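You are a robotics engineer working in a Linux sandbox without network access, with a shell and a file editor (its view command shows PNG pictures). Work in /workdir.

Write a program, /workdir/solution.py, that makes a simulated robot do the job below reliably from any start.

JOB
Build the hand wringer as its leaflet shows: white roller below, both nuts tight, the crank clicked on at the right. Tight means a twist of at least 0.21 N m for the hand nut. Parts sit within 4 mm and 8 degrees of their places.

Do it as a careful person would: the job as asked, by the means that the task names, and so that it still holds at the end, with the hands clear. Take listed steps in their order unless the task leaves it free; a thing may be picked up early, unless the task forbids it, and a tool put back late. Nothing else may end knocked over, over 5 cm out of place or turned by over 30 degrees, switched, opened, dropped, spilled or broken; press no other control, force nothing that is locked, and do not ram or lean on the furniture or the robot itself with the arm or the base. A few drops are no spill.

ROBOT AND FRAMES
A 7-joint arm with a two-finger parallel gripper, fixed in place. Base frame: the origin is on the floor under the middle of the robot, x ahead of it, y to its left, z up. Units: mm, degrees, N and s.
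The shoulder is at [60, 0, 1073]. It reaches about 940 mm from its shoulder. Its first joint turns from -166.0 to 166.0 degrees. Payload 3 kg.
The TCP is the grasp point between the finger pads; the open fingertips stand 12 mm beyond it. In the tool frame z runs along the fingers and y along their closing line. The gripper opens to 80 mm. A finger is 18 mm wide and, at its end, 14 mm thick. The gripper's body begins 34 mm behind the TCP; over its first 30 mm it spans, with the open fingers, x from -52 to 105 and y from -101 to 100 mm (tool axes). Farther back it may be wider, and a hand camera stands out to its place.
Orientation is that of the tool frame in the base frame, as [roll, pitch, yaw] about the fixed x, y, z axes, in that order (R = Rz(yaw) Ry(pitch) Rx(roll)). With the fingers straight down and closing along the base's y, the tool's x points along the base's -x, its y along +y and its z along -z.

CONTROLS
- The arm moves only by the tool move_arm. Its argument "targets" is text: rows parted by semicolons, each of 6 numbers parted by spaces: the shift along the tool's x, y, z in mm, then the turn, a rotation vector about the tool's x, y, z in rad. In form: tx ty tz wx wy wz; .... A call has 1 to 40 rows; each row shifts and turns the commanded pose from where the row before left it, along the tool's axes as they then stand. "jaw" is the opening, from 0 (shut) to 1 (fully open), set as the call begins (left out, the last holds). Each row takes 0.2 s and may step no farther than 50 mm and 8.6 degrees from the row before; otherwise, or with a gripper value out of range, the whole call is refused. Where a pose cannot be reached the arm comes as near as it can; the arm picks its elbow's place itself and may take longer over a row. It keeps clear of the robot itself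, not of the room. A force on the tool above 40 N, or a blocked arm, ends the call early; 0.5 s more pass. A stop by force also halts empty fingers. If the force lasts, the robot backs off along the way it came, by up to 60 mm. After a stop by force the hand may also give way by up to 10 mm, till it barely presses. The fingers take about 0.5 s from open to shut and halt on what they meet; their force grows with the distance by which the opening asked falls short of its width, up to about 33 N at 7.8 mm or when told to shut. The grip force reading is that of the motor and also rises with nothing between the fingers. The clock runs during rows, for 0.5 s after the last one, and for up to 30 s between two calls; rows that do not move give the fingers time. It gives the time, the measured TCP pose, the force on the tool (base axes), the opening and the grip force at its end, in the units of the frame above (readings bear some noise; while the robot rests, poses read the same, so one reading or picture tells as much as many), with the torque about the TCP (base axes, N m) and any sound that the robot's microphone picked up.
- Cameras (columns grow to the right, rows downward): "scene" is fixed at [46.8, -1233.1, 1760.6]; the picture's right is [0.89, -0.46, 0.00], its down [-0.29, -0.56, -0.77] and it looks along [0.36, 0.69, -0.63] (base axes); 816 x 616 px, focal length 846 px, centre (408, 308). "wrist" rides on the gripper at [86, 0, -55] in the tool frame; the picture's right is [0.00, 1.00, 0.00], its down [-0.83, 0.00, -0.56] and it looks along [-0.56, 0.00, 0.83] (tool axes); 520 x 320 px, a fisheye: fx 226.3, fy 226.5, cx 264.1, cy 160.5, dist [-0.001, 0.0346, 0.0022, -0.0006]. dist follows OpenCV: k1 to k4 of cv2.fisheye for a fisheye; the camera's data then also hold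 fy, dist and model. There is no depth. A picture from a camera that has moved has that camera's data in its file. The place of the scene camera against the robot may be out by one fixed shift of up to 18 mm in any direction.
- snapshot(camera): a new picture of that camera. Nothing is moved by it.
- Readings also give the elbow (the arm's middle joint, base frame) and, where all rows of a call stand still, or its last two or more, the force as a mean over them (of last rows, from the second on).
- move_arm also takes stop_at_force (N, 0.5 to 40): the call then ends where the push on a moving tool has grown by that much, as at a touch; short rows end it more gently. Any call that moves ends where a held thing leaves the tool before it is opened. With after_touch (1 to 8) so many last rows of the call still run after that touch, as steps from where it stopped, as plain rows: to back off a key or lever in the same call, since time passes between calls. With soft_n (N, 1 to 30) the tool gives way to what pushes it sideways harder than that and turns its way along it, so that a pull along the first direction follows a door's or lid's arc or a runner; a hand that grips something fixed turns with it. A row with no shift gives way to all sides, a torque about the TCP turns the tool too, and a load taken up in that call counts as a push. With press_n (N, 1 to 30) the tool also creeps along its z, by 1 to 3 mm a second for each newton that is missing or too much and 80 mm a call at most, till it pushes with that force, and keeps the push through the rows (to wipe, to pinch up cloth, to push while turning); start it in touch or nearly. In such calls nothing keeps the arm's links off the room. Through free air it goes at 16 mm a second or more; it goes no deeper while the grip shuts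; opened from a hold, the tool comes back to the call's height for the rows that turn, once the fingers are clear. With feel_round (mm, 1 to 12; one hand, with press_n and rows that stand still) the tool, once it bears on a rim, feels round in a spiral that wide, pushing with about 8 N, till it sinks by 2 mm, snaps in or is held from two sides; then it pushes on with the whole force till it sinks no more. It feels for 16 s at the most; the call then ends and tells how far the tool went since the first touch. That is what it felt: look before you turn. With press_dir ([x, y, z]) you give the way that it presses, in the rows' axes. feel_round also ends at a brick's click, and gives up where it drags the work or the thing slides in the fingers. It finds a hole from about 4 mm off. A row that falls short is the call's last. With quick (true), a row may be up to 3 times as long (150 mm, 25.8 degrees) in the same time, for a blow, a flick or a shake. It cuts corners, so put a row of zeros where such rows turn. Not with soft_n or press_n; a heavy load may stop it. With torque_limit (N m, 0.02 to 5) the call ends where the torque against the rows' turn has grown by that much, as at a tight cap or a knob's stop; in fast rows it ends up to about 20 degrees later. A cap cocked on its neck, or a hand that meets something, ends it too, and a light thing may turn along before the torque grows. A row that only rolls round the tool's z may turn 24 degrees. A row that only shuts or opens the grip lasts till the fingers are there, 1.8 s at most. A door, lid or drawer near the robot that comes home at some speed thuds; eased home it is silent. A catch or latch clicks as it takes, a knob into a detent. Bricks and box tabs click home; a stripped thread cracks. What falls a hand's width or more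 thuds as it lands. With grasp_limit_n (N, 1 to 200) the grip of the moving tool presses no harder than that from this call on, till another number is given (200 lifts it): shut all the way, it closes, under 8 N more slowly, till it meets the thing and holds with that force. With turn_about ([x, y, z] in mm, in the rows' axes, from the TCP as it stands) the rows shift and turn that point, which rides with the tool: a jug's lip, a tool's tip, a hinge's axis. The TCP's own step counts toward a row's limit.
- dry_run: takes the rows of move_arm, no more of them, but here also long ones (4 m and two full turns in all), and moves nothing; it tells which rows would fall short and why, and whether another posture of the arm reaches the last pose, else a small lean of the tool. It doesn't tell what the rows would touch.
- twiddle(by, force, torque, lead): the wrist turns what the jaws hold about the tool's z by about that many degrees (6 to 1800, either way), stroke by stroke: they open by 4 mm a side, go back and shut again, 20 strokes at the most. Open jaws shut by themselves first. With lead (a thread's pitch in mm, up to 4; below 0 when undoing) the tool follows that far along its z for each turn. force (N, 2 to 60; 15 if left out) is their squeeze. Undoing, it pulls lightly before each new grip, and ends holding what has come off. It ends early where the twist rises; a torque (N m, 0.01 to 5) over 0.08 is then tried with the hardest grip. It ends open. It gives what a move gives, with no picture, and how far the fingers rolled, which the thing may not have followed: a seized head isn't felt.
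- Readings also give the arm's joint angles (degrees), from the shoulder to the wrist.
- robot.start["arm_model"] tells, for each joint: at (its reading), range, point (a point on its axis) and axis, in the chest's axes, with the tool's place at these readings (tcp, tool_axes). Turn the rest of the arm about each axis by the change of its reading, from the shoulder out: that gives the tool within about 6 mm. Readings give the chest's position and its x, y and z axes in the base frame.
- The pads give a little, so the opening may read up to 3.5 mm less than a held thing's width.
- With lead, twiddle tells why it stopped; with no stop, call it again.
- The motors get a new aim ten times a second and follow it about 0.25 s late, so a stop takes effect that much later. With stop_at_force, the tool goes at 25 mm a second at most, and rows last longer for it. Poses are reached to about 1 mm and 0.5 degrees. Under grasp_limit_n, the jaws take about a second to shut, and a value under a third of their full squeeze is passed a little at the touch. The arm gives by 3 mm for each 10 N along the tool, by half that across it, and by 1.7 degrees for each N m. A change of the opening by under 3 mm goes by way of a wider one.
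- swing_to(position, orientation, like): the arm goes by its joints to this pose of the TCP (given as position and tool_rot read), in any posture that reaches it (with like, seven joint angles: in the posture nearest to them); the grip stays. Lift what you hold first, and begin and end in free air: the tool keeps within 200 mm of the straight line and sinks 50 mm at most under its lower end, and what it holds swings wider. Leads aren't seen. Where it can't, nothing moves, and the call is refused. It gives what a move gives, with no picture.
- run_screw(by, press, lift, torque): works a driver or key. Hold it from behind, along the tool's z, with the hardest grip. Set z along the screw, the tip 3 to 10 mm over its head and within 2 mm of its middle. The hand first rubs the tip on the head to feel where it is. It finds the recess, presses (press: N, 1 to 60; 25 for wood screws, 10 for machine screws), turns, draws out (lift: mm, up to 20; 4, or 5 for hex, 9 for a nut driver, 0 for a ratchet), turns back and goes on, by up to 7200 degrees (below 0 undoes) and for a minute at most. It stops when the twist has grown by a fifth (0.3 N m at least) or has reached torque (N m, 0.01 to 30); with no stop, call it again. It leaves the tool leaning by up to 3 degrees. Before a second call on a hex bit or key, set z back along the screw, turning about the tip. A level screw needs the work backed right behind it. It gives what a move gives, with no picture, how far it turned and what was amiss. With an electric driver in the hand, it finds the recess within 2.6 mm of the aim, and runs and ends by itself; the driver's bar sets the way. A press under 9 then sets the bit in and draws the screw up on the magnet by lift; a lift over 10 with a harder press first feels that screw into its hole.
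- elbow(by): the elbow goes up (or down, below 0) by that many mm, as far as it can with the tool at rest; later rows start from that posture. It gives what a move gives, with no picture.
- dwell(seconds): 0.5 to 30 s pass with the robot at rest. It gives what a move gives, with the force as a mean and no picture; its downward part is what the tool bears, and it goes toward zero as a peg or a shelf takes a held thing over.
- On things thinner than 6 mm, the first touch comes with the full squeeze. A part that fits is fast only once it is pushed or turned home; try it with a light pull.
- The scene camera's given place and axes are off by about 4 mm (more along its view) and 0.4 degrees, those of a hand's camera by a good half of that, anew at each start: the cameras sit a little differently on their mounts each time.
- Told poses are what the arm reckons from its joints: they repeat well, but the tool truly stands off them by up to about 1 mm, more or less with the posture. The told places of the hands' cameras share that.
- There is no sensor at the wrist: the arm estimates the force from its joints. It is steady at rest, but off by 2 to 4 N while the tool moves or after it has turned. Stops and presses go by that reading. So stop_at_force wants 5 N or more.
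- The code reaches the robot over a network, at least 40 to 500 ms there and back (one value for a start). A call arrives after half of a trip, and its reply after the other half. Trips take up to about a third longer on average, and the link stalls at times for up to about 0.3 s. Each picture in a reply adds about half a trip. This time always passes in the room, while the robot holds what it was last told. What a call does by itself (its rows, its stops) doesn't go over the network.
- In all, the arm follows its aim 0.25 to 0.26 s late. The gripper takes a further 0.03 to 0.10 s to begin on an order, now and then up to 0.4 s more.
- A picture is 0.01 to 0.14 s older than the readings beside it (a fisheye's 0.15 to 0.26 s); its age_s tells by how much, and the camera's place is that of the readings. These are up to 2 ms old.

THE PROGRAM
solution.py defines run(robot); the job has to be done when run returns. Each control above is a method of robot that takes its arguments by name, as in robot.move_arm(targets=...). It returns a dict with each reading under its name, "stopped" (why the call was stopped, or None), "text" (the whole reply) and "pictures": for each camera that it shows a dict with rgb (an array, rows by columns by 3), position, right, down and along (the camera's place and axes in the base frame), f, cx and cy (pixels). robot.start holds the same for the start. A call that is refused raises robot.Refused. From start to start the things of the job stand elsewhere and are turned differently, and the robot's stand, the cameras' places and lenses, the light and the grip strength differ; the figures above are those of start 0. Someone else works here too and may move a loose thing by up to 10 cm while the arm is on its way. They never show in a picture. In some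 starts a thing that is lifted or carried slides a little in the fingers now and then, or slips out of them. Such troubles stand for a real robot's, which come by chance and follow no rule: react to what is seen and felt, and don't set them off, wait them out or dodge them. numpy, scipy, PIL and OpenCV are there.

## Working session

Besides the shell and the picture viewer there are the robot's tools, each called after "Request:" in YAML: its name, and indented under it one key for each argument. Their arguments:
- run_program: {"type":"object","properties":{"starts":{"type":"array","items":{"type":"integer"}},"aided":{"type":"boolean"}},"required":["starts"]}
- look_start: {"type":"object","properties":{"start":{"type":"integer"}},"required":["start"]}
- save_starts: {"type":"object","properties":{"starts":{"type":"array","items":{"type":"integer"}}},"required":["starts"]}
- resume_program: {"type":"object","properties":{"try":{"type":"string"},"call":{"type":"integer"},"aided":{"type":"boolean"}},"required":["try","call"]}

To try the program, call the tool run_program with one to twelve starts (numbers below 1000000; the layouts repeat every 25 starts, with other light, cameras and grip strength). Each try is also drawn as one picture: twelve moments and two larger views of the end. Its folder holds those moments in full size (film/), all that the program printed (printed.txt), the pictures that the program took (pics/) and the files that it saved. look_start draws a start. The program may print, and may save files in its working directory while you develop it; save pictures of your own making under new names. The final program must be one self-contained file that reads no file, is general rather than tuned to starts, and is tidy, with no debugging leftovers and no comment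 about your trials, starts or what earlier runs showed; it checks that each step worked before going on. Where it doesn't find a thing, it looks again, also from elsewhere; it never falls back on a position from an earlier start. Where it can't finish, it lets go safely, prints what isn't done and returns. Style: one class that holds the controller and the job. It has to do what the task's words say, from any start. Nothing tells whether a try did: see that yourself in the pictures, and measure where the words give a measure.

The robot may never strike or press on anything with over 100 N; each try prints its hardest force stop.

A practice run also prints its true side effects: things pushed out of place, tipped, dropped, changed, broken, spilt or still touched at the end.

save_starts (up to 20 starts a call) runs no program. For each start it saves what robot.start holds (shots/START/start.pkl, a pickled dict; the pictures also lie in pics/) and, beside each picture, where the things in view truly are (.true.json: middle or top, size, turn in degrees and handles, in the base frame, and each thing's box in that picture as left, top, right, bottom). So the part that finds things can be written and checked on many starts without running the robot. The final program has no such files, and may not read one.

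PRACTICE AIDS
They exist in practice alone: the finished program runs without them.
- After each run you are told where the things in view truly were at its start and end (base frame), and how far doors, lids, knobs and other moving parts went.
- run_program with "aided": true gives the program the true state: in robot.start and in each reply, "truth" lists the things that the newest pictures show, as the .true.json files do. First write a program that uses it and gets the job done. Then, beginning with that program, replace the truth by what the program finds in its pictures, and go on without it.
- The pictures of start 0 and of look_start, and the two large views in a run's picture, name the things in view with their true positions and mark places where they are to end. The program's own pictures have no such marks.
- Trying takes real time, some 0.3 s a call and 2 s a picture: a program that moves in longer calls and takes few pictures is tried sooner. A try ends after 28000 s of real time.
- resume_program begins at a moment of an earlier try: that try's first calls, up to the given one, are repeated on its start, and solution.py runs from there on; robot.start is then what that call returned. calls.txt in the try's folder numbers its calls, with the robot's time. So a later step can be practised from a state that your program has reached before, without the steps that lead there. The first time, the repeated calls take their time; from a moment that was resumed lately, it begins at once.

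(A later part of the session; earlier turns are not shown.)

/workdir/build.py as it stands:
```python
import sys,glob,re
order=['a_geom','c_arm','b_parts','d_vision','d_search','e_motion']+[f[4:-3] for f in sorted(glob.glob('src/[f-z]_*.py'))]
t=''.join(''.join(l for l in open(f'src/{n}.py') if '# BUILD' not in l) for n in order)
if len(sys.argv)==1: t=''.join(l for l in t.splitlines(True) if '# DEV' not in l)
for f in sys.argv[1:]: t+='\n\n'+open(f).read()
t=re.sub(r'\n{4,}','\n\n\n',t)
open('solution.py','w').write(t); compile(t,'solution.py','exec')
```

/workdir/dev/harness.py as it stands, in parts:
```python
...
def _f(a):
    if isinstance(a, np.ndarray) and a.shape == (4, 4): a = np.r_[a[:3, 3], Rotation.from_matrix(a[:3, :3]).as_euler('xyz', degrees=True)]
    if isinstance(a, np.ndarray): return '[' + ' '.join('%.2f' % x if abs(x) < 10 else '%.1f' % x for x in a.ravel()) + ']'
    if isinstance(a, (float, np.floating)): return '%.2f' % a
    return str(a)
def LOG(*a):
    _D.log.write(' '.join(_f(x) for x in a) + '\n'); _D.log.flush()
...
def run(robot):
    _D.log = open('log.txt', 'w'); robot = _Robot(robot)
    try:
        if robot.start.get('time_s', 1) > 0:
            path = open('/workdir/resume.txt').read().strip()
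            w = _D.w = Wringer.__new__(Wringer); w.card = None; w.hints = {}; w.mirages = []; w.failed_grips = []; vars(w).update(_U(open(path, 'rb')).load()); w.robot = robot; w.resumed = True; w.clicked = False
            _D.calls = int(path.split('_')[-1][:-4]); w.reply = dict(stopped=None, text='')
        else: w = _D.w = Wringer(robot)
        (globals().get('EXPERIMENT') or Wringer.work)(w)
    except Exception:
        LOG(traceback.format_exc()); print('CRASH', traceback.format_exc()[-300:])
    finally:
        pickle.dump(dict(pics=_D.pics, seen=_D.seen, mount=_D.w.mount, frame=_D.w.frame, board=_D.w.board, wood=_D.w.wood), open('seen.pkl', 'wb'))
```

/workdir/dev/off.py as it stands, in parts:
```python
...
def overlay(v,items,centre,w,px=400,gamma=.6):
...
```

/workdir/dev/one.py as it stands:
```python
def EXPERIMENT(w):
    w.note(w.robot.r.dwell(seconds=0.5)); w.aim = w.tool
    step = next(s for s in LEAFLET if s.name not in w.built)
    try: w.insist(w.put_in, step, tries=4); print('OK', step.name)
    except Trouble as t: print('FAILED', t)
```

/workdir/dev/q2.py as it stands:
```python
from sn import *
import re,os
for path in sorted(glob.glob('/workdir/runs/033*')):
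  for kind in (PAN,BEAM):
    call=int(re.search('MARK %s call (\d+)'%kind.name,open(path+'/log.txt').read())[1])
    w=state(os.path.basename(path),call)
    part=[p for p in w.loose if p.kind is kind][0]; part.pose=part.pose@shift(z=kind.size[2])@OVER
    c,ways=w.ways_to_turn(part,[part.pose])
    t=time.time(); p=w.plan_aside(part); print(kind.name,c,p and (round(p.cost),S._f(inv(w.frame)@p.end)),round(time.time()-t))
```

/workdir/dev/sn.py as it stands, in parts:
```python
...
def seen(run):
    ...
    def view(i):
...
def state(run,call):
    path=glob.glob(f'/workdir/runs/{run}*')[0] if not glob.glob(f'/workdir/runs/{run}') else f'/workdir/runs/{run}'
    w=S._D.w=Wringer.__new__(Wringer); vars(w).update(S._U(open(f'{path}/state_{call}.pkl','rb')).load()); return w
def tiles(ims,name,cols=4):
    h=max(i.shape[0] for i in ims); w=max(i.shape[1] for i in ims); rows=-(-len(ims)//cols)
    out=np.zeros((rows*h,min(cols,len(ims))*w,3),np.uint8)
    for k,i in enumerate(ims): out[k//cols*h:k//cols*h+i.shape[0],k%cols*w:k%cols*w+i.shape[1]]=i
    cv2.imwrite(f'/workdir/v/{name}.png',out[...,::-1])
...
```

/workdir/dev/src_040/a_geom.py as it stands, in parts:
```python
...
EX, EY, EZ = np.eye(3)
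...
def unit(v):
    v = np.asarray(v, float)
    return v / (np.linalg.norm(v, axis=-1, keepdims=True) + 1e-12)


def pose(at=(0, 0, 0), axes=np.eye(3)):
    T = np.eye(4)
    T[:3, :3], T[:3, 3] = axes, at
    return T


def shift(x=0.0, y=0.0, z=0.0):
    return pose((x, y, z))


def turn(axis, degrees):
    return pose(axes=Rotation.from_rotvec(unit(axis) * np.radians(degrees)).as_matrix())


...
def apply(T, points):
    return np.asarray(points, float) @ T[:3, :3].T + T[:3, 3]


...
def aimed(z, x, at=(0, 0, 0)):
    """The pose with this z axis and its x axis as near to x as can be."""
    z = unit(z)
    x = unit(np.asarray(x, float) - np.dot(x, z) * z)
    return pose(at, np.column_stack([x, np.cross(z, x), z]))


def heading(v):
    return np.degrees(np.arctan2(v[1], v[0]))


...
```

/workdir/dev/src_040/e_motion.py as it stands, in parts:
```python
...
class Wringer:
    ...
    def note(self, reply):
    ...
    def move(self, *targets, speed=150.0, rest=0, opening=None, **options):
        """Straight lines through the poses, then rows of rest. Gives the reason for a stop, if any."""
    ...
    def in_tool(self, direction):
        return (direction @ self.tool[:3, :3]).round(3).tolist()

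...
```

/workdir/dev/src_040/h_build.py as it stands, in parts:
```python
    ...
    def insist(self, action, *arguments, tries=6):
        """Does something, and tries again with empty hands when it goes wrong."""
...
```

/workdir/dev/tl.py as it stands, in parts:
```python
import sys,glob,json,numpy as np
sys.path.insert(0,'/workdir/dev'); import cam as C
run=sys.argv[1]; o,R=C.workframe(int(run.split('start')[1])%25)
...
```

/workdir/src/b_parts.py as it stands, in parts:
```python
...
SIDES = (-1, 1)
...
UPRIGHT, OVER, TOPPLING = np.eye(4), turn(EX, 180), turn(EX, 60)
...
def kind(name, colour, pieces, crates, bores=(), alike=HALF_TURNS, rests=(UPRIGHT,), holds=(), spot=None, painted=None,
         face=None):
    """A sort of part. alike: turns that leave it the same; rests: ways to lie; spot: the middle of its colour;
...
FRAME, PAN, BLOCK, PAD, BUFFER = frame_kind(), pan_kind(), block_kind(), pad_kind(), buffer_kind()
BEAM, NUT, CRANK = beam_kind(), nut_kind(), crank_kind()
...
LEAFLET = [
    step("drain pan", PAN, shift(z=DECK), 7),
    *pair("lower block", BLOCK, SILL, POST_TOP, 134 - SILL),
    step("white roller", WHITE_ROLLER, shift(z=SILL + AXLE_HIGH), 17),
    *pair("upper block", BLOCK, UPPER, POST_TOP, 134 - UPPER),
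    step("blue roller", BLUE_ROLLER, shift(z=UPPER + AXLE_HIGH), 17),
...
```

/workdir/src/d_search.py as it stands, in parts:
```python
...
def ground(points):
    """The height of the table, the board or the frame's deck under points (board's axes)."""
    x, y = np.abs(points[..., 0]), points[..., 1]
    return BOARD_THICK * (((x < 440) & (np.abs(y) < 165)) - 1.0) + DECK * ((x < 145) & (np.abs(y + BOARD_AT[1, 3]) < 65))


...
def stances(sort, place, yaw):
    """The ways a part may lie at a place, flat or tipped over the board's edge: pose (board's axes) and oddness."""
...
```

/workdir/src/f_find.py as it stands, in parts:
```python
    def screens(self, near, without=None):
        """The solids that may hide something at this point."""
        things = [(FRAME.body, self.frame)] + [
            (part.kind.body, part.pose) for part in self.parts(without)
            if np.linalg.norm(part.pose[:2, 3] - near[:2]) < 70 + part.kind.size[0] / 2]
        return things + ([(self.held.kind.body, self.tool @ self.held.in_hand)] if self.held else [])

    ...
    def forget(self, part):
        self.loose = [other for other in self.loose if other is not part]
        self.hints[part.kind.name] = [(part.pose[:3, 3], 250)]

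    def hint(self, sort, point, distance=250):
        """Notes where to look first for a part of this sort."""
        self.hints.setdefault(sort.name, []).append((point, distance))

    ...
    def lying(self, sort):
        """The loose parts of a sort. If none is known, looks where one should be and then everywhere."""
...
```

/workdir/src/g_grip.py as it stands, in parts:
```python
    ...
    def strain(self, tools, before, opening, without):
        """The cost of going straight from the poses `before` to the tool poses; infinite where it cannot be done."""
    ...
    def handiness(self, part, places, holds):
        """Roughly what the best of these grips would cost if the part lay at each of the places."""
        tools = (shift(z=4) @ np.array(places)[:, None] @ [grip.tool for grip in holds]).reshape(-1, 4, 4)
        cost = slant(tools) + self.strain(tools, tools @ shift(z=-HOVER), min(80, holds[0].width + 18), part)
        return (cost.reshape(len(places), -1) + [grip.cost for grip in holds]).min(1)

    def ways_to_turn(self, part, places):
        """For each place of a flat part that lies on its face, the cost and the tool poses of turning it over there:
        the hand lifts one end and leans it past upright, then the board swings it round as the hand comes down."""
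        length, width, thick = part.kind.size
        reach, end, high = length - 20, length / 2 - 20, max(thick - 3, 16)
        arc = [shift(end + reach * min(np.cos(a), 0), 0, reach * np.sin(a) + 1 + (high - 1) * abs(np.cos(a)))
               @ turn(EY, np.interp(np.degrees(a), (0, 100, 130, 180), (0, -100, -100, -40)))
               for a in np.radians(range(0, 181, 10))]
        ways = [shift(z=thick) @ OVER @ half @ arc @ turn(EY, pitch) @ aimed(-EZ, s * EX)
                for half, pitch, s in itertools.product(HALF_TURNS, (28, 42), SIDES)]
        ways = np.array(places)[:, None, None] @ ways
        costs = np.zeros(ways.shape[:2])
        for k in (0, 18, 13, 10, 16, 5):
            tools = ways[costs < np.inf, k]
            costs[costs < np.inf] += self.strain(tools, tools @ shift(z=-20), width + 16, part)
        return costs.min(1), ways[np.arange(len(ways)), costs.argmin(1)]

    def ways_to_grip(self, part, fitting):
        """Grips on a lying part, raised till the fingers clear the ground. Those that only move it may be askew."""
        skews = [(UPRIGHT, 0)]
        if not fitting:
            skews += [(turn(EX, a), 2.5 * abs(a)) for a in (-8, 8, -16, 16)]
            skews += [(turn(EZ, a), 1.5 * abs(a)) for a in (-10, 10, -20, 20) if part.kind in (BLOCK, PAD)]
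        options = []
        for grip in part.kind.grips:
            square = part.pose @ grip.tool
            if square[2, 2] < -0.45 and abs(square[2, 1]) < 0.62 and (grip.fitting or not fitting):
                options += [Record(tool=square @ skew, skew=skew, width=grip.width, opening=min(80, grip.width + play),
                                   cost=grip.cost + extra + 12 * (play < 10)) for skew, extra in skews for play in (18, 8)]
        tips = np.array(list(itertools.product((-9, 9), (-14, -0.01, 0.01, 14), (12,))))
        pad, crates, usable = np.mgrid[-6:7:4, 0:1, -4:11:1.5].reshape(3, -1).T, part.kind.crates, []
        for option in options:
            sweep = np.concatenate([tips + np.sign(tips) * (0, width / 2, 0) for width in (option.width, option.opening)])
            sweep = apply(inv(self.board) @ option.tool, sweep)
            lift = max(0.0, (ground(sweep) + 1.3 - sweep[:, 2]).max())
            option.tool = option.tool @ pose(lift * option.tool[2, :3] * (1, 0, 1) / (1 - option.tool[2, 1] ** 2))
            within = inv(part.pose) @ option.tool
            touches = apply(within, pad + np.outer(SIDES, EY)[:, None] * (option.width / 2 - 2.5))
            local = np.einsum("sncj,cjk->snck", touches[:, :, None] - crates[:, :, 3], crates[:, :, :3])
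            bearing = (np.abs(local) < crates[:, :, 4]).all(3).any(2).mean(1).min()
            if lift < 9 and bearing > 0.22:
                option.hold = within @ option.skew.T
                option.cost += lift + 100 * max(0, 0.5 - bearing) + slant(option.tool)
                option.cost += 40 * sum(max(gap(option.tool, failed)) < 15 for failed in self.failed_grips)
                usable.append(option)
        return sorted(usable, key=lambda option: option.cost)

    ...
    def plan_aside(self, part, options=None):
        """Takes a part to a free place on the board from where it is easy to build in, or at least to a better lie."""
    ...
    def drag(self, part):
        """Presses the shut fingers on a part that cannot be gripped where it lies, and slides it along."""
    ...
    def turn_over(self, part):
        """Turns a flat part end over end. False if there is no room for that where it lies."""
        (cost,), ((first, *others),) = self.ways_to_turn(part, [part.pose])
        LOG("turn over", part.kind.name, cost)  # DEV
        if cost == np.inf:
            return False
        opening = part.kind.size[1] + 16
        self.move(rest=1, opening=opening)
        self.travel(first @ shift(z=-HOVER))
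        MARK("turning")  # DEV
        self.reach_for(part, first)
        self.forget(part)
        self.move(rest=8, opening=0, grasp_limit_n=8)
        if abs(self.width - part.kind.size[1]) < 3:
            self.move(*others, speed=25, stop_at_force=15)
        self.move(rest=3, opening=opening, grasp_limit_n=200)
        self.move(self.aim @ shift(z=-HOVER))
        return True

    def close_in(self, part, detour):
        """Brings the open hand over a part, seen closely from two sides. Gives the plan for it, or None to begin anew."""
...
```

```bash
cd /workdir && python - <<'E'
import sys,re; sys.path.insert(0,'/workdir/dev'); from sub import sub
s=open('src/g_grip.py').read()
a=s.index('    def ways_to_turn'); b=s.index('    def ways_to_grip(')
s=s[:a]+'''    def ways_to_turn(self, part, places):
        """For each place of a flat part that lies on its face, the cost and the tool poses of turning it over there:
        the hand lifts one end till the part hangs, and trails it down to where the other end was."""
        length, width, thick = part.kind.size
        reach, end = length - 20, length / 2 - 20
        arc = [shift(end), shift(end, 0, reach + 20), shift(end, 0, reach + 20) @ turn(EY, -30)]
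        arc += [shift(end - reach * np.sin(a), 0, reach * np.cos(a)) @ turn(EY, -30 * np.cos(a))
                for a in np.radians(range(20, 91, 10))]
        ways = np.array(places)[:, None, None] @ [shift(z=min(thick - 15, 3)) @ OVER @ half @ arc @ aimed(-EZ, s * EX)
                                                  for half in HALF_TURNS for s in SIDES]
        tools = ways.reshape(-1, 4, 4)
        costs = self.strain(tools, tools @ shift(z=-20), width + 16, part)
        costs[ground(apply(inv(self.board), tools[:, :3, 3])) != 0] = np.inf
        costs = costs.reshape(ways.shape[:3]).max(2)
        return costs.min(1), ways[np.arange(len(ways)), costs.argmin(1)]

'''+s[b:]
open('src/g_grip.py','w').write(s)
sub('g_grip','''        """Turns a flat part end over end. False if there is no room for that where it lies."""''',
'''        """Turns a flat part over in a grip so light that it swings. False if there is no room for that where it lies."""''',
'self.move(rest=8, opening=0, grasp_limit_n=8)','self.move(rest=10, opening=0, grasp_limit_n=2.5)',
'self.move(*others, speed=25, stop_at_force=15)','self.move(*others, speed=40)')
E
python build.py dev/harness.py dev/one.py; cd dev; export OMP_NUM_THREADS=1 OPENBLAS_NUM_THREADS=1; python q2.py 2>/dev/null; echo /workdir/runs/035_start420/state_53.pkl > ../resume.txt
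```

```text
drain pan [inf] (162, '[-358.3 -126.3 18.8 180.0 -0.00 0.24]') 4
top beam [inf] (191, '[-318.1 -85.9 14.2 180.0 -0.00 150.3]') 3
drain pan [inf] None 1
top beam [inf] (110, '[401.5 -83.1 13.9 -180.0 0.01 90.0]') 1
drain pan [inf] (104, '[-359.0 -3.92 18.8 180.0 0.00 150.0]') 2
top beam [inf] (142, '[-319.3 -83.5 13.9 180.0 0.01 150.0]') 3
drain pan [inf] (160, '[-278.9 -4.33 35.8 180.0 -10.0 90.1]') 4
top beam [17.8] (123, '[401.6 -82.5 14.2 -180.0 0.00 90.1]') 3
drain pan [inf] (103, '[-319.1 -4.14 18.8 -180.0 -0.00 90.0]') 3
top beam [inf] (107, '[400.7 -85.8 13.9 180.0 0.01 89.8]') 1
drain pan [inf] (112, '[-359.5 -43.6 18.8 180.0 0.00 -30.0]') 4
top beam [inf] (105, '[399.5 -121.3 14.8 180.0 0.01 90.2]') 1
drain pan [0.] (101, '[-358.3 -83.4 18.8 180.0 0.00 150.0]') 2
top beam [inf] (161, '[-318.1 -83.8 14.1 -180.0 -0.00 150.2]') 1
drain pan [inf] (114, '[-398.8 -43.5 18.8 180.0 -0.00 60.0]') 3
top beam [inf] (195, '[-318.6 -123.5 39.3 -180.0 10.00 150.0]') 3
```

Request:
resume_program:
  try: "035_start420"
  call: 53
  aided: true

```text
start 420: the program ran to its end; ended at 2271 s after 1146 calls; force stops 1, the hardest at 40 N; side effects: none; picture: runs/044_start420/film.png
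truly, at the start (base frame, mm): drain pan middle [750.0, 178.0, 752.0], turned -133.0 degrees; bearing block middle [453.0, 137.0, 762.0], turned -165.0 degrees; bearing block middle [520.0, 24.0, 762.0], turned -17.0 degrees; bearing block middle [591.0, 52.0, 762.0], turned 0.0 degrees; bearing block middle [564.0, 292.0, 750.0], turned 75.0 degrees; pressure pad middle [542.0, 129.0, 755.0], turned -86.0 degrees; buffer middle [499.0, 283.0, 740.0], turned 0.0 degrees; pressure pad middle [446.0, 77.0, 755.0], turned 62.0 degrees; buffer middle [562.0, 218.0, 752.0], turned 88.0 degrees; drive roller middle [554.0, -193.0, 765.0], turned 0.0 degrees; top roller middle [479.0, -180.0, 765.0], turned 0.0 degrees; top beam middle [580.0, -645.0, 747.0], turned -124.0 degrees; hand nut middle [733.0, -369.0, 750.0], turned 166.0 degrees; hand nut middle [739.0, -475.0, 750.0], turned 99.0 degrees; crank middle [571.0, -472.0, 771.0], turned -22.0 degrees; wringer board middle [599.0, -180.0, 747.0], turned -90.0 degrees
truly, at the end (base frame, mm): drain pan middle [681.0, 179.0, 752.0], turned 59.0 degrees; bearing block middle [452.0, 137.0, 762.0], turned -165.0 degrees; bearing block middle [519.0, 24.0, 762.0], turned -17.0 degrees; bearing block middle [590.0, 52.0, 762.0], turned 0.0 degrees; bearing block middle [564.0, 292.0, 750.0], turned 75.0 degrees; pressure pad middle [541.0, 129.0, 755.0], turned -86.0 degrees; buffer middle [499.0, 283.0, 740.0], turned 0.0 degrees; pressure pad middle [445.0, 77.0, 755.0], turned 62.0 degrees; buffer middle [561.0, 218.0, 752.0], turned 88.0 degrees; drive roller middle [554.0, -193.0, 765.0], turned 0.0 degrees; top roller middle [479.0, -180.0, 765.0], turned 0.0 degrees; wringer frame middle [684.0, -180.0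, 835.0], turned -90.0 degrees; wringer board middle [599.0, -180.0, 747.0], turned -90.0 degrees; wringer leaflet middle [922.0, -169.0, 863.0], turned -100.0 degrees
Trying again: the drain pan could not be picked up the right way.
Trying again: the drain pan could not be picked up the right way.
Trying again: the drain pan could not be picked up the right way.
FAILED the drain pan could not be picked up the right way
```

```bash
cd /workdir && grep -v "^   c[0-9]* t[0-9]* \(move_  \|swing\)\|POSTURE\|jaw=0.93\|jaw=1.00" runs/044_start420/log.txt | cut -c1-140 | head -80
```

```text
   face [0.03 0.44]
collect drain pan 1 [0.24 0.08 0.33]
 #0 found drain pan [-154.0 140.9 10.4 -163.1 -1.96 171.8] score 0.33 pics [0, 1]
 #1 kept drain pan [-154.5 140.3 13.2 -161.3 -1.94 171.4] score 0.32 pics [2, 3]
   face [0.04 0.37]
   last view 0.22 truth off [-0.97 -2.98 -6.59]
plan None
drag drain pan [-131.5 -47.9 -0.00] [-194.8 143.4 27.2 180.0 0.03 -130.0]
   c68 t151 move_ jaw=0.00 [-166.2 136.1 131.3] F [-1.30 -0.40 0.70] w 0.00 g 20.10 {'mean force': [-0.41, 1.19, 0.88]} 
   c73 t161 move_ stop_at_force=6 [-194.4 143.7 23.0] F [-1.60 -0.20 0.50] w 0.00  
   c74 t168 move_ press_n=10 press_dir=[-0.003, -0.002, 1.0] [-324.0 99.4 19.7] F [3.80 7.59 9.41] w 0.00  
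   face [0.18 0.04]
collect drain pan 1 [0.28 0.30]
 #2 found drain pan [-277.6 113.0 5.71 -165.8 1.73 0.54] score 0.30 pics [4, 5]
 #3 kept drain pan [-278.2 111.4 3.97 -164.4 0.07 -0.05] score 0.34 pics [6, 7]
   face [0.02 0.03]
   last view 0.36 truth off [-0.05 -5.51 2.82]
plan None
drag drain pan [-12.5 -21.7 -0.00] [-274.2 116.2 18.1 179.9 15.0 -150.0]
   c89 t198 move_ jaw=0.00 [-270.9 124.9 127.1] F [-1.90 0.10 0.50] w 0.00 g 19.00 {'mean force': [0.03, 1.57, 0.64]} 
   c92 t203 move_ stop_at_force=6 [-275.0 116.4 21.7] F [-0.50 -0.00 1.40] w 0.00 {'stopped': "stopped in row 9: the force on the tool chang
   c93 t205 move_ press_n=10 press_dir=[0.257, 0.002, 0.966] [-283.6 98.8 21.6] F [5.80 7.29 9.91] w 0.00  
   face []
   face []
collect drain pan 1 [0.28 0.03 0.26]
 #4 found drain pan [-283.2 105.9 -1.60 -2.69 0.36 -0.02] score 0.28 pics [8, 9]
 #5 kept drain pan [-283.2 106.6 -1.64 -1.99 0.26 -0.35] score 0.20 pics [10, 11]
 #6 fresh drain pan [-337.6 105.0 -8.67 -15.0 -0.56 -0.03] score 0.32 pics [10, 11]
   face [0.04 0.01]
   face [0.01 0.01]
   last view 0.65 truth off [58.9 0.06 1.83]
plan 6.13 grip [-0.00 0.00 17.0 -180.0 0.00 -180.0] skew [0.00 0.00 0.00] open 74 direct True change 61.14 168.49
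drag drain pan [4.35 -24.6 -0.00] [-338.1 108.3 17.4 -180.0 -0.05 90.0]
   c110 t238 move_ jaw=0.00 [-283.0 109.0 60.4] F [-0.30 1.30 1.60] w 0.00 g 19.90 {'mean force': [0.94, 0.26, 1.57]} 
   c117 t254 move_ stop_at_force=6 [-337.7 108.8 19.6] F [-0.40 -2.40 1.40] w 0.00 {'stopped': "stopped in row 9: the force on the tool chan
   c118 t256 move_ press_n=10 press_dir=[0.002, 0.002, 1.0] [-334.9 89.0 19.5] F [-1.80 10.5 9.81] w 0.00  
   face [0.46 0.03]
collect drain pan 1 [0.32 0.02 0.44]
 #7 found drain pan [-282.1 109.2 4.16 168.2 -3.12 -0.15] score 0.44 pics [13, 12]
 #8 kept drain pan [-279.6 109.4 3.55 174.3 -0.16 0.00] score 0.52 pics [14, 15]
   face [0.02 0.01]
   last view 0.48 truth off [0.31 -0.09 3.55]
plan None
turn over drain pan inf
drag drain pan [-12.5 -21.7 -0.00] [-279.5 103.9 16.9 -180.0 14.9 90.0]
   c133 t288 move_ jaw=0.00 [-280.3 118.6 125.3] F [-0.20 -0.70 0.20] w 0.00 g 18.60 {'mean force': [-0.84, 0.3, 0.19]} 
   c141 t303 move_ stop_at_force=6 [-279.8 104.5 21.6] F [1.70 0.20 -1.90] w 0.00 {'stopped': "stopped in row 9: the force on the tool chang
   c142 t304 move_ press_n=10 press_dir=[0.261, -0.002, 0.965] [-289.2 88.1 21.2] F [5.60 9.19 11.5] w 0.00  
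   face [0.01 0.13]
collect drain pan 1 [0.26 0.03 0.33]
 #9 found drain pan [-279.9 111.3 -6.05 -152.7 1.08 -0.06] score 0.33 pics [16, 17]
 #10 kept drain pan [-279.3 111.4 -6.88 -151.0 0.57 -0.01] score 0.33 pics [18, 19]
   face [0.04 0.01]
   last view 0.31 truth off None
plan None
drag drain pan [-12.5 -21.7 -0.00] [-276.4 119.5 9.06 180.0 15.0 -130.0]
   c157 t336 move_ jaw=0.00 [-278.3 103.6 115.8] F [3.00 0.20 -1.70] w 0.00 g 19.80 {'mean force': [0.21, -3.0, -1.65]} 
   c162 t349 move_ stop_at_force=6 [-276.5 120.0 21.6] F [-0.90 -1.00 2.00] w 0.00 {'stopped': "stopped in row 7: the force on the tool chan
   c163 t351 move_ press_n=10 press_dir=[0.257, 0.003, 0.966] [-286.2 102.2 21.6] F [5.70 7.69 10.8] w 0.00  
   face [0.14 0.03]
collect drain pan 1 [0.28 0.04 0.31]
 #11 found drain pan [-282.2 112.9 5.61 -164.9 1.25 0.49] score 0.31 pics [20, 21]
 #12 kept drain pan [-283.1 111.4 4.01 -163.3 -0.29 -0.15] score 0.33 pics [22, 23]
   face [0.01 0.03]
   last view 0.32 truth off None
plan None
drag drain pan [-12.5 -21.7 -0.00] [-283.1 114.1 16.5 -180.0 -0.05 90.0]
   c178 t381 move_ jaw=0.00 [-275.8 124.5 126.7] F [-4.60 -0.30 3.60] w 0.00 g 18.20 {'mean force': [-0.2, 4.48, 3.74]} 
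   c185 t396 move_ stop_at_force=6 [-283.1 114.3 19.5] F [0.90 -1.20 3.70] w 0.00 {'stopped': "stopped in row 9: the force on the tool chang
   c186 t398 move_ press_n=10 press_dir=[0.0, -0.003, 1.0] [-293.4 95.9 19.7] F [4.30 5.59 10.2] w 0.00  
collect drain pan 1 [0.26 0.22]
 #13 found drain pan [-283.8 110.5 -7.92 4.17 1.41 0.72] score 0.26 pics [25, 24]
 #14 kept drain pan [-284.2 110.3 -10.3 3.01 0.02 0.81] score 0.19 pics [26, 27]
 #15 fresh drain pan [-286.7 106.7 -9.88 -11.4 -0.27 0.39] score 0.29 pics [26, 27]
   face [0.12 0.01]
   face [0.05 0.01]
   last view 0.50 truth off [-0.14 0.37 1.84]
plan 39.43 grip [-20.2 0.00 24.7 180.0 0.00 0.00] skew [0.00 0.00 0.00] open 74 direct True change 35.96 164.98
drag drain pan [-12.5 -21.7 -0.00] [-284.1 108.0 17.4 -180.0 -0.05 90.0]
   c202 t434 move_ jaw=0.00 [-302.5 105.6 62.1] F [1.30 -0.90 1.80] w 0.00 g 20.40 {'mean force': [-0.57, -1.33, 1.53]} 
```

```bash
cd /workdir && grep -n "force on the tool\|above 40\|TROUBLE" runs/044_start420/log.txt | grep -v "changed by" | cut -c1-200; python - <<'E'
import sys,re; sys.path.insert(0,'/workdir/dev'); from sub import sub
sub('d_search','def stances(sort, place, yaw):','def stances(sort, place, yaw, over):',
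'enumerate(sort.rests[:1 if sort.long else None])','enumerate([OVER if over else UPRIGHT] if sort.long else sort.rests)',
'def recognise(sort, board, views, place, yaw, screens=()):\n    """The best reading of a place as a part of this sort."""',
'def recognise(sort, board, views, place, yaw, screens=(), over=False):\n    """The best reading of a place as a part of this sort. over: it is a flat part that lies on its face."""',
'in stances(sort, place, yaw):','in stances(sort, place, yaw, over):')
sub('f_find','heading(on_board[:3, 0]) if part.kind.long else None, screens)','heading(on_board[:3, 0]) if part.kind.long else None, screens, part.pose[2, 2] < 0)')
E
python build.py dev/harness.py dev/one.py; cd dev; export OMP_NUM_THREADS=1 OPENBLAS_NUM_THREADS=1; cat > q2.py <<'E'
from sn import *
D=seen('044'); w=state('035_start420',53); ims=[]
for idx in ([6,7],[10,11],[14,15],[18,19],[22,23],[26,27]):
    views=[D.view(i) for i in idx]
    p=recognise(PAN,w.board,views,apply(inv(w.board)@w.frame,np.array([-281,110,0.]))[:2],0,w.screens(apply(w.frame,np.array([-281,110,0.]))),True)
    print(S._f(inv(w.frame)@p.pose),p.score)
    ims+= [overlay(v,[(PAN.body,p.pose)],apply(p.pose,PAN.middle),260,300) for v in views]
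tiles(ims[:8],'sn',4)
o=w.ways_to_grip(p,False); print(len(o)); r=w.plan_aside(p,o); print(r and r.cost,[getattr(x,'strain',None) for x in o[:20]])
E
python q2.py
```

```text
360:TROUBLE the drain pan could not be picked up the right way
613:   c494 t1028 move_ stop_at_force=6 [-301.4 107.4 19.7] F [0.40 1.50 1.10] w 0.00 {'stopped': 'stopped in row 8: the force on the tool passed its limit at 40 N (the readings are from after the sto
724:TROUBLE the drain pan could not be picked up the right way
1132:TROUBLE the drain pan could not be picked up the right way
1572:TROUBLE the drain pan could not be picked up the right way
[-280.4 109.0 8.54 170.1 -0.83 -0.03] 0.5833655986021071
[-292.3 111.4 11.2 178.5 -1.29 0.04] 0.4533142085867328
[-279.7 109.4 3.99 174.5 -0.23 -0.01] 0.5064810249991807
[-281.4 109.5 1.57 170.5 0.16 0.02] 0.5624927557151714
[-285.0 109.0 8.59 170.2 -0.65 -0.06] 0.5860315323019423
[-277.9 111.6 11.7 169.2 0.37 -0.19] 0.3836281565044474
586
105.56565391511897 [np.float64(25.810291918993187), np.float64(0.0), np.float64(0.5680578132625733), np.float64(0.5783052591336428), np.float64(inf), np.float64(inf), np.float64(inf), np.float64(inf), np.float64(inf), np.float64(inf), np.float64(inf), np.float64(26.211039819379494), np.float64(0.0), np.float64(inf), np.float64(0.4136608097428862), np.float64(0.4238635649563598), np.float64(inf), np.float64(inf), np.float64(14.59892864030607), np.float64(14.558835346352907)]
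```

View /workdir/v/sn.png

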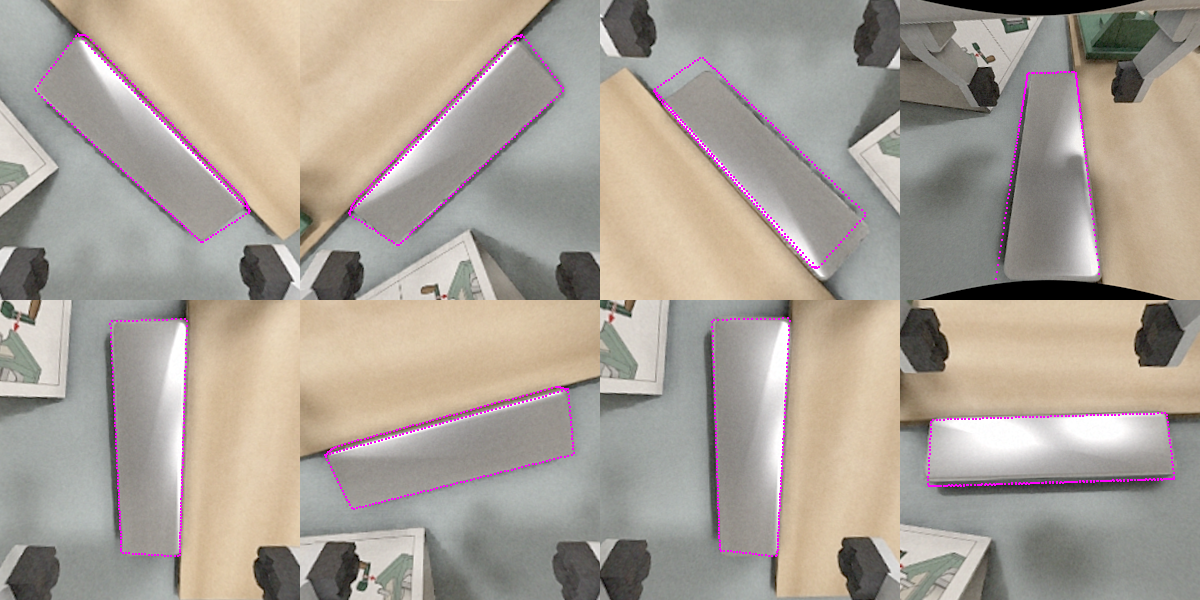

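```bash
cd /workdir && python - <<'E'
import sys,re; sys.path.insert(0,'/workdir/dev'); from sub import sub
sub('g_grip','''            costs += self.handiness(part, lying, holds) if rest is UPRIGHT else 100
            costs += self.ways_to_turn(part, lying)[0] if rest is OVER and sort.face else 0
''','''            if rest is OVER and sort.face:
                costs += self.ways_to_turn(part, lying)[0]
            else:
                costs += self.handiness(part, lying, holds) if rest is UPRIGHT else 100
''',
'''[:, 1] < -150)] = np.inf

''','''[:, 1] < -150)] = np.inf
        for start, way in self.drags:
            if np.linalg.norm(start - apply(part.pose, sort.middle)) < 20:
                cost[unit(shifts) @ unit(way) > 0.6] = np.inf

''','''        self.forget(part)
        self.hint(part.kind, part.pose[:3, 3] + way)
''','''        self.forget(part)
        self.drags.append((apply(part.pose, part.kind.middle), way))
        self.hint(part.kind, part.pose[:3, 3] + way)
''','self.move(shift(z=-5) @ tool, stop_at_force=6, speed=25)','self.move(shift(z=-5) @ tool, stop_at_force=6, speed=15)',
'''        """A shift after which the part can be gripped, and a tool pose that presses on the part for it."""''',
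'''        """A shift, not yet tried from there, after which the part can be gripped; and a tool pose that presses on it."""''')
sub('e_motion','''self.mirages, self.failed_grips = [], {}, {}, [], []''','''self.mirages, self.failed_grips, self.drags = [], {}, {}, [], [], []''')
E
sed -i 's/w.failed_grips = \[\];/w.failed_grips = []; w.drags = [];/' dev/harness.py; python build.py dev/harness.py dev/one.py
```

```text
(no output)
```

Request:
resume_program:
  try: "035_start420"
  call: 53
  aided: true

```text
start 420: the program ran to its end; ended at 2236 s after 1205 calls; force stops 1, the hardest at 40 N; side effects: none; picture: runs/045_start420/film.png
truly, at the start (base frame, mm): drain pan middle [750.0, 178.0, 752.0], turned -133.0 degrees; bearing block middle [453.0, 137.0, 762.0], turned -165.0 degrees; bearing block middle [520.0, 24.0, 762.0], turned -17.0 degrees; bearing block middle [591.0, 52.0, 762.0], turned 0.0 degrees; bearing block middle [564.0, 292.0, 750.0], turned 75.0 degrees; pressure pad middle [542.0, 129.0, 755.0], turned -86.0 degrees; buffer middle [499.0, 283.0, 740.0], turned 0.0 degrees; pressure pad middle [446.0, 77.0, 755.0], turned 62.0 degrees; buffer middle [562.0, 218.0, 752.0], turned 88.0 degrees; drive roller middle [554.0, -193.0, 765.0], turned 0.0 degrees; top roller middle [479.0, -180.0, 765.0], turned 0.0 degrees; top beam middle [580.0, -645.0, 747.0], turned -124.0 degrees; hand nut middle [733.0, -369.0, 750.0], turned 166.0 degrees; hand nut middle [739.0, -475.0, 750.0], turned 99.0 degrees; crank middle [571.0, -472.0, 771.0], turned -22.0 degrees; wringer board middle [599.0, -180.0, 747.0], turned -90.0 degrees
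truly, at the end (base frame, mm): drain pan middle [680.0, 179.0, 752.0], turned 60.0 degrees; bearing block middle [453.0, 137.0, 762.0], turned -165.0 degrees; bearing block middle [520.0, 24.0, 762.0], turned -17.0 degrees; bearing block middle [591.0, 52.0, 762.0], turned 0.0 degrees; bearing block middle [564.0, 292.0, 750.0], turned 75.0 degrees; pressure pad middle [542.0, 129.0, 755.0], turned -86.0 degrees; buffer middle [499.0, 283.0, 740.0], turned 0.0 degrees; pressure pad middle [446.0, 77.0, 755.0], turned 62.0 degrees; buffer middle [562.0, 218.0, 752.0], turned 88.0 degrees; drive roller middle [554.0, -193.0, 765.0], turned 0.0 degrees; top roller middle [479.0, -180.0, 765.0], turned 0.0 degrees; wringer frame middle [684.0, -180.0, 835.0], turned -90.0 degrees; wringer board middle [599.0, -180.0, 747.0], turned -90.0 degrees; wringer leaflet middle [922.0, -169.0, 863.0], turned -100.0 degrees
Trying again: the drain pan could not be picked up the right way.
Trying again: the drain pan slipped out of the fingers.
Trying again: the drain pan could not be picked up the right way.
FAILED the drain pan could not be picked up the right way
```

```bash
cd /workdir && grep -v "^   c[0-9]* t[0-9]* \|POSTURE\|slide" runs/045_start420/log.txt | cut -c1-120 | head -70
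```

```text
   face [0.07 0.44]
collect drain pan 1 [0.26 0.34]
 #0 found drain pan [-154.4 140.7 11.5 162.7 1.70 -8.33] score 0.34 pics [0, 1]
 #1 kept drain pan [-154.9 140.2 13.5 161.4 2.04 -8.63] score 0.33 pics [2, 3]
 #2 fresh drain pan [-159.6 137.6 10.4 -175.4 -2.37 -9.35] score 0.42 pics [2, 3]
   face [0.14 0.01]
   last view 0.41 truth off [2.83 -3.86 -3.28]
plan None
turn over drain pan inf
drag drain pan [-131.5 -47.9 -0.00] [-198.5 144.7 20.4 180.0 0.03 -130.0]
   face [0.40 0.05]
collect drain pan 1 [0.29 0.05 0.24]
 #3 found drain pan [-261.3 106.0 -3.64 -2.87 0.92 0.20] score 0.29 pics [5, 4]
 #4 kept drain pan [-250.0 105.5 -7.34 -7.56 0.70 0.13] score 0.29 pics [6, 7]
   face [0.37 0.01]
   face [0.02 0.01]
   last view 0.47 truth off [-0.22 0.77 0.87]
plan 19.73 grip [0.00 -0.00 17.0 180.0 -10.00 0.00] skew [0.00 0.00 0.00] open 74 direct True change 24.21 175.30
turn over drain pan inf
 #5 kept drain pan [-259.3 109.2 5.86 174.8 -0.62 -0.11] score 0.46 pics [6, 7, 8]
   face [0.03 0.01 0.01]
   last view 0.48 truth off [0.93 0.04 1.24]
plan 34.51 grip [0.07 -0.00 -4.80 0.00 -10.0 180.0] skew [0.00 0.00 0.00] open 74 direct False change 1.23 2.34
turn over drain pan inf
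 #6 held drain pan [-260.1 109.8 49.7 174.7 0.09 -0.27] score 0.26 pics [9]
 #7 held drain pan [-359.3 -4.60 59.4 -179.9 -0.06 149.5] score 0.29 pics [10]
   face [0.01 0.00]
collect drain pan 1 [0.16 0.03 0.02 0.27]
 #8 found drain pan [-358.2 -3.07 14.1 173.4 -1.11 150.5] score 0.27 pics [11, 12]
 #9 kept drain pan [-358.2 -3.67 15.3 174.4 -1.18 151.1] score 0.29 pics [13, 14]
   face [0.00 0.02]
   last view 0.26 truth off [-0.29 0.16 3.69]
plan 29.86 grip [0.14 0.00 -5.22 0.00 -0.00 180.0] skew [0.00 0.00 0.00] open 74 direct False change 1.35 1.14
turn over drain pan inf
 #10 held drain pan [-358.7 -5.78 61.5 174.4 -0.65 150.9] score 0.19 pics [15]
 #11 held drain pan [-359.0 -4.54 58.8 -179.9 0.42 149.8] score 0.37 pics [16]
   face [0.01 0.00]
collect drain pan 1 [0.17 0.02 0.04 0.02 0.28]
 #12 found drain pan [-359.0 -3.67 14.9 -177.8 2.21 -30.3] score 0.28 pics [18, 17]
 #13 kept drain pan [-358.9 -2.32 16.0 176.1 0.68 -30.2] score 0.31 pics [19, 20]
   face [0.00 0.01]
   last view 0.26 truth off [0.13 -0.79 3.05]
plan 4.01 grip [-0.10 0.00 -0.75 -0.00 0.00 0.00] skew [0.00 0.00 0.00] open 74 direct False change 1.82 6.36
turn over drain pan inf
 #14 kept drain pan [-358.3 -2.85 16.8 174.5 1.06 -29.9] score 0.33 pics [19, 20, 21]
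   face [0.00 0.01 0.00]
   last view 0.30 truth off [-0.28 -0.07 2.16]
plan 4.50 grip [-0.03 0.00 -0.88 0.00 0.00 0.00] skew [0.00 0.00 0.00] open 74 direct False change 1.17 1.62
turn over drain pan inf
 #15 held drain pan [-358.0 -2.67 61.9 174.7 0.20 -30.0] score 0.25 pics [22]
 #16 held drain pan [-359.2 -3.72 58.5 179.9 -0.21 -29.9] score 0.31 pics [23]
   face [0.01 0.01]
collect drain pan 1 [0.18 0.02 0.05 0.02 0.29]
 #17 found drain pan [-359.0 -3.24 15.5 177.1 -1.45 150.1] score 0.29 pics [24, 25]
 #18 kept drain pan [-358.7 -2.04 15.6 -176.3 -0.62 150.0] score 0.34 pics [26, 27]
   face [0.00 0.01]
   last view 0.27 truth off [-0.10 -1.10 3.45]
plan 3.86 grip [0.06 0.00 -0.57 0.00 -0.00 180.0] skew [0.00 0.00 0.00] open 74 direct False change 1.29 6.63
turn over drain pan inf
 #19 kept drain pan [-358.4 -2.40 16.4 -174.4 -1.00 150.3] score 0.35 pics [26, 27, 28]
   face [0.00 0.01 0.01]
   last view 0.39 truth off [-0.20 -0.49 2.63]
plan 4.59 grip [0.03 -0.00 -1.07 0.00 -0.00 180.0] skew [0.00 0.00 0.00] open 74 direct False change 0.92 2.02
turn over drain pan inf
 #20 held drain pan [-358.0 -2.09 64.4 -174.4 -1.20 150.5] score 0.27 pics [29]
 #21 held drain pan [-359.0 -4.38 58.9 -179.9 0.02 150.0] score 0.26 pics [30]
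   face [0.01 0.00]
collect drain pan 1 [0.17 0.03 0.04 0.02 0.26]
 #22 found drain pan [-358.4 -3.15 15.1 -178.7 2.18 -30.7] score 0.26 pics [31, 32]
 #23 kept drain pan [-358.1 -2.63 16.2 175.2 1.11 -30.5] score 0.34 pics [33, 34]
```

```bash
cd /workdir; grep -n -B6 "passed its limit" runs/045_start420/log.txt | cut -c1-170; python - <<'E'
import sys,re; sys.path.insert(0,'/workdir/dev'); from sub import sub
sub('g_grip','''        (cost,), ((first, *others),) = self.ways_to_turn(part, [part.pose])
''','''        on_board = inv(self.board) @ part.pose
        flat = shift(*on_board[:2, 3], part.kind.size[2]) @ turn(EZ, heading(on_board[:3, 0])) @ OVER
        (cost,), ((first, *others),) = self.ways_to_turn(part, [self.board @ flat])
''','part.pose[2, 2] < -0.99 and self.turn_over','part.pose[2, 2] < -0.98 and self.turn_over')
E
sed -i 's/tries=4/tries=2/' dev/one.py; python build.py dev/harness.py dev/one.py
```

```text
22-   c68 t154 move_  [-198.3 145.0 130.1] F [1.90 -0.70 3.60] w 0.00  
23-   POSTURE from [0.10 52.0 2.00 68.2 -15.4 61.1 -80.9] wanted [1.35 54.1 0.00 64.7 -0.00 61.2 41.4] got [10.3 55.2 -14.4 64.1 13.3 62.2 36.0] 0.44 0.32 None
24-   c69 t156 swing  [-198.4 144.7 130.1] F [2.00 -1.20 2.60] w 0.00  
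25-   c70 t157 move_  [-198.6 144.9 55.6] F [1.50 -0.30 3.50] w 0.00  
26-   c71 t158 swing  [-198.5 144.6 55.6] F [1.40 -0.50 3.00] w 0.00  
27-   c72 t161 move_ stop_at_force=6 [-198.7 145.5 19.7] F [-1.10 -0.90 -0.40] w 0.00 {'stopped': "stopped in row 14: the force on the tool changed by as much as was aske
28:   c73 t167 move_ press_n=10 press_dir=[-0.002, 0.002, 1.0] [-305.2 106.4 19.6] F [-0.40 -1.30 -0.00] w 0.00 {'stopped': 'stopped in row 26: the force on the tool pass
```

Request:
resume_program:
  try: "035_start420"
  call: 53
  aided: true

```text
start 420: the program ran to its end; ended at 346 s after 111 calls; force stops 0; side effects: none; picture: runs/046_start420/film.png
truly, at the start (base frame, mm): drain pan middle [750.0, 178.0, 752.0], turned -133.0 degrees; bearing block middle [453.0, 137.0, 762.0], turned -165.0 degrees; bearing block middle [520.0, 24.0, 762.0], turned -17.0 degrees; bearing block middle [591.0, 52.0, 762.0], turned 0.0 degrees; bearing block middle [564.0, 292.0, 750.0], turned 75.0 degrees; pressure pad middle [542.0, 129.0, 755.0], turned -86.0 degrees; buffer middle [499.0, 283.0, 740.0], turned 0.0 degrees; pressure pad middle [446.0, 77.0, 755.0], turned 62.0 degrees; buffer middle [562.0, 218.0, 752.0], turned 88.0 degrees; drive roller middle [554.0, -193.0, 765.0], turned 0.0 degrees; top roller middle [479.0, -180.0, 765.0], turned 0.0 degrees; top beam middle [580.0, -645.0, 747.0], turned -124.0 degrees; hand nut middle [733.0, -369.0, 750.0], turned 166.0 degrees; hand nut middle [739.0, -475.0, 750.0], turned 99.0 degrees; crank middle [571.0, -472.0, 771.0], turned -22.0 degrees; wringer board middle [599.0, -180.0, 747.0], turned -90.0 degrees
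truly, at the end (base frame, mm): drain pan middle [684.0, -180.0, 766.0], turned -90.0 degrees; bearing block middle [453.0, 137.0, 762.0], turned -165.0 degrees; bearing block middle [520.0, 24.0, 762.0], turned -17.0 degrees; bearing block middle [591.0, 52.0, 762.0], turned 0.0 degrees; bearing block middle [564.0, 292.0, 750.0], turned 75.0 degrees; pressure pad middle [542.0, 129.0, 755.0], turned -86.0 degrees; buffer middle [499.0, 283.0, 740.0], turned 0.0 degrees; pressure pad middle [446.0, 77.0, 755.0], turned 62.0 degrees; buffer middle [562.0, 218.0, 752.0], turned 88.0 degrees; drive roller middle [554.0, -193.0, 765.0], turned 0.0 degrees; top roller middle [479.0, -180.0, 765.0], turned 0.0 degrees; top beam middle [580.0, -646.0, 747.0], turned -124.0 degrees; crank middle [571.0, -472.0, 771.0], turned -22.0 degrees; wringer frame middle [684.0, -180.0, 835.0], turned -90.0 degrees; wringer board middle [599.0, -180.0, 747.0], turned -90.0 degrees; wringer leaflet middle [922.0, -169.0, 863.0], turned -100.0 degrees
OK drain pan
```

```bash
cd /workdir && grep -v "^   c[0-9]* t[0-9]* \|POSTURE\|slide" runs/046_start420/log.txt | cut -c1-120 | sed -n 26,60p
```

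```text
 #7 held drain pan [-359.0 -4.26 58.3 179.9 0.51 149.9] score 0.33 pics [10]
   face [0.01 0.01]
collect drain pan 1 [0.19 0.02 0.02 0.05 0.26]
 #8 found drain pan [-359.4 -2.36 15.8 -177.5 -1.38 150.9] score 0.26 pics [11, 12]
 #9 kept drain pan [-358.6 -3.25 16.5 -173.9 -1.05 150.7] score 0.36 pics [13, 14]
   face [0.01 0.01]
   last view 0.38 truth off [-0.97 0.42 2.48]
plan 3.14 grip [0.05 0.00 0.04 0.00 -0.00 180.0] skew [0.00 0.00 0.00] open 74 direct False change 1.39 3.57
turn over drain pan 0.00
== MARK turning call 123 cpu 43
   face [0.93 0.85]
   face [0.94 0.88]
collect drain pan 1 [0.41 0.08 0.08 0.04 0.05 0.04 0.36]
 #10 found drain pan [-351.9 -7.47 -1.19 0.11 0.05 150.6] score 0.41 pics [16, 15]
 #11 kept drain pan [-351.5 -7.65 -0.73 0.13 -0.02 150.8] score 0.39 pics [17, 18]
   face [0.91 0.97]
   last view 0.27 truth off [0.24 0.02 0.98]
plan 5.35 grip [0.00 0.00 17.0 180.0 0.00 180.0] skew [0.00 0.00 0.00] open 74 direct True change 0.68 0.23
 #12 held drain pan [-351.8 -8.21 45.2 -0.02 0.28 150.9] score 0.40 pics [19]
 #13 held drain pan [-0.43 -0.55 31.7 0.00 -0.09 179.9] score 0.40 pics [20]
 #14 frame frame [-0.06 -0.00 -0.21 0.00 0.00 -0.00] score 0.00 L569 pics [20]
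== MARK lined call 156 cpu 55
offset [-0.70 0.11 1.94]
offset [-0.70 0.11 1.94]
offset [-0.70 0.11 1.94]
 #15 held drain pan [-0.31 -0.36 14.0 -0.02 0.10 -180.0] score 0.45 pics [21]
offset [0.70 0.93 1.96]
 #16 frame frame [-0.18 0.45 -0.13 0.00 0.00 0.01] score 0.40 L724 pics [22]
 #17 built drain pan [0.06 0.31 14.0 0.33 0.22 -0.10] score 0.43 pics [22]
  truth drain pan [-0.05 -0.04 23.7] 0 -90.00 [756.0, 776.0]
```

```bash
cd /workdir && python - <<'E'
import sys,re; sys.path.insert(0,'/workdir/dev'); from sub import sub
sub('g_grip','speed=25, press_n=10, press_dir=self.in_tool(-EZ))','speed=20, press_n=10, press_dir=self.in_tool(-EZ), stop_at_force=20)')
E
cat > dev/x2.py <<'E'
def EXPERIMENT(w):
    w.note(w.robot.r.dwell(seconds=0.5)); w.aim = w.tool
    part = w.lying(BEAM)[0]; w.close_in(part, None)
    LOG('flipping', w.turn_over(part))
    part = w.lying(BEAM)[0]; w.close_in(part, None) if False else w.drag(part)
    step = next(s for s in LEAFLET if s.name not in w.built)
    try: w.insist(w.put_in, step, tries=2); print('OK', step.name)
    except Trouble as t: print('FAILED', t)
E
python build.py dev/harness.py dev/x2.py; echo /workdir/runs/033_start209/state_391.pkl > resume.txt
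```

```text
(no output)
```

Request:
resume_program:
  try: "033_start209"
  call: 391
  aided: true

```text
start 209: the program ran to its end; ended at 1013 s after 139 calls; force stops 1, the hardest at 40 N; side effects: none; picture: runs/047_start209/film.png
truly, at the start (base frame, mm): drain pan middle [763.0, -28.0, 752.0], turned -135.0 degrees; bearing block middle [651.0, 83.0, 762.0], turned 128.0 degrees; bearing block middle [590.0, 31.0, 762.0], turned 142.0 degrees; bearing block middle [750.0, 58.0, 762.0], turned -152.0 degrees; bearing block middle [619.0, 200.0, 762.0], turned -104.0 degrees; pressure pad middle [832.0, 120.0, 750.0], turned 152.0 degrees; buffer middle [454.0, 91.0, 740.0], turned -142.0 degrees; pressure pad middle [869.0, -25.0, 748.0], turned 173.0 degrees; buffer middle [746.0, 166.0, 752.0], turned -161.0 degrees; drive roller middle [432.0, -139.0, 765.0], turned -45.0 degrees; top roller middle [388.0, -77.0, 765.0], turned -45.0 degrees; top beam middle [224.0, -439.0, 749.0], turned -47.0 degrees; hand nut middle [403.0, -349.0, 750.0], turned -155.0 degrees; hand nut middle [358.0, -465.0, 750.0], turned -50.0 degrees; crank middle [276.0, -302.0, 771.0], turned -164.0 degrees; wringer board middle [473.0, -162.0, 747.0], turned -135.0 degrees
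truly, at the end (base frame, mm): drain pan middle [532.0, -222.0, 766.0], turned 45.0 degrees; bearing block middle [445.0, -311.0, 807.0], turned -135.0 degrees; bearing block middle [621.0, -134.0, 807.0], turned -135.0 degrees; bearing block middle [621.0, -134.0, 848.0], turned -135.0 degrees; bearing block middle [444.0, -310.0, 848.0], turned 45.0 degrees; pressure pad middle [444.0, -311.0, 881.0], turned 45.0 degrees; drive roller middle [523.0, -232.0, 820.0], turned -45.0 degrees; top roller middle [533.0, -222.0, 861.0], turned 135.0 degrees; top beam middle [532.0, -223.0, 908.0], turned 45.0 degrees; hand nut middle [403.0, -349.0, 750.0], turned -155.0 degrees; hand nut middle [358.0, -465.0, 750.0], turned -50.0 degrees; crank middle [276.0, -302.0, 771.0], turned -164.0 degrees; wringer frame middle [533.0, -222.0, 835.0], turned -135.0 degrees; wringer board middle [473.0, -162.0, 747.0], turned -135.0 degrees; wringer leaflet middle [634.0, -431.0, 863.0], turned -130.0 degrees
Trying again: the arm met something (stopped in row 7: the force on the tool passed its limit at 40 N (the readings are from after the stop); the commanded pose is now the measured one).
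OK top beam
```

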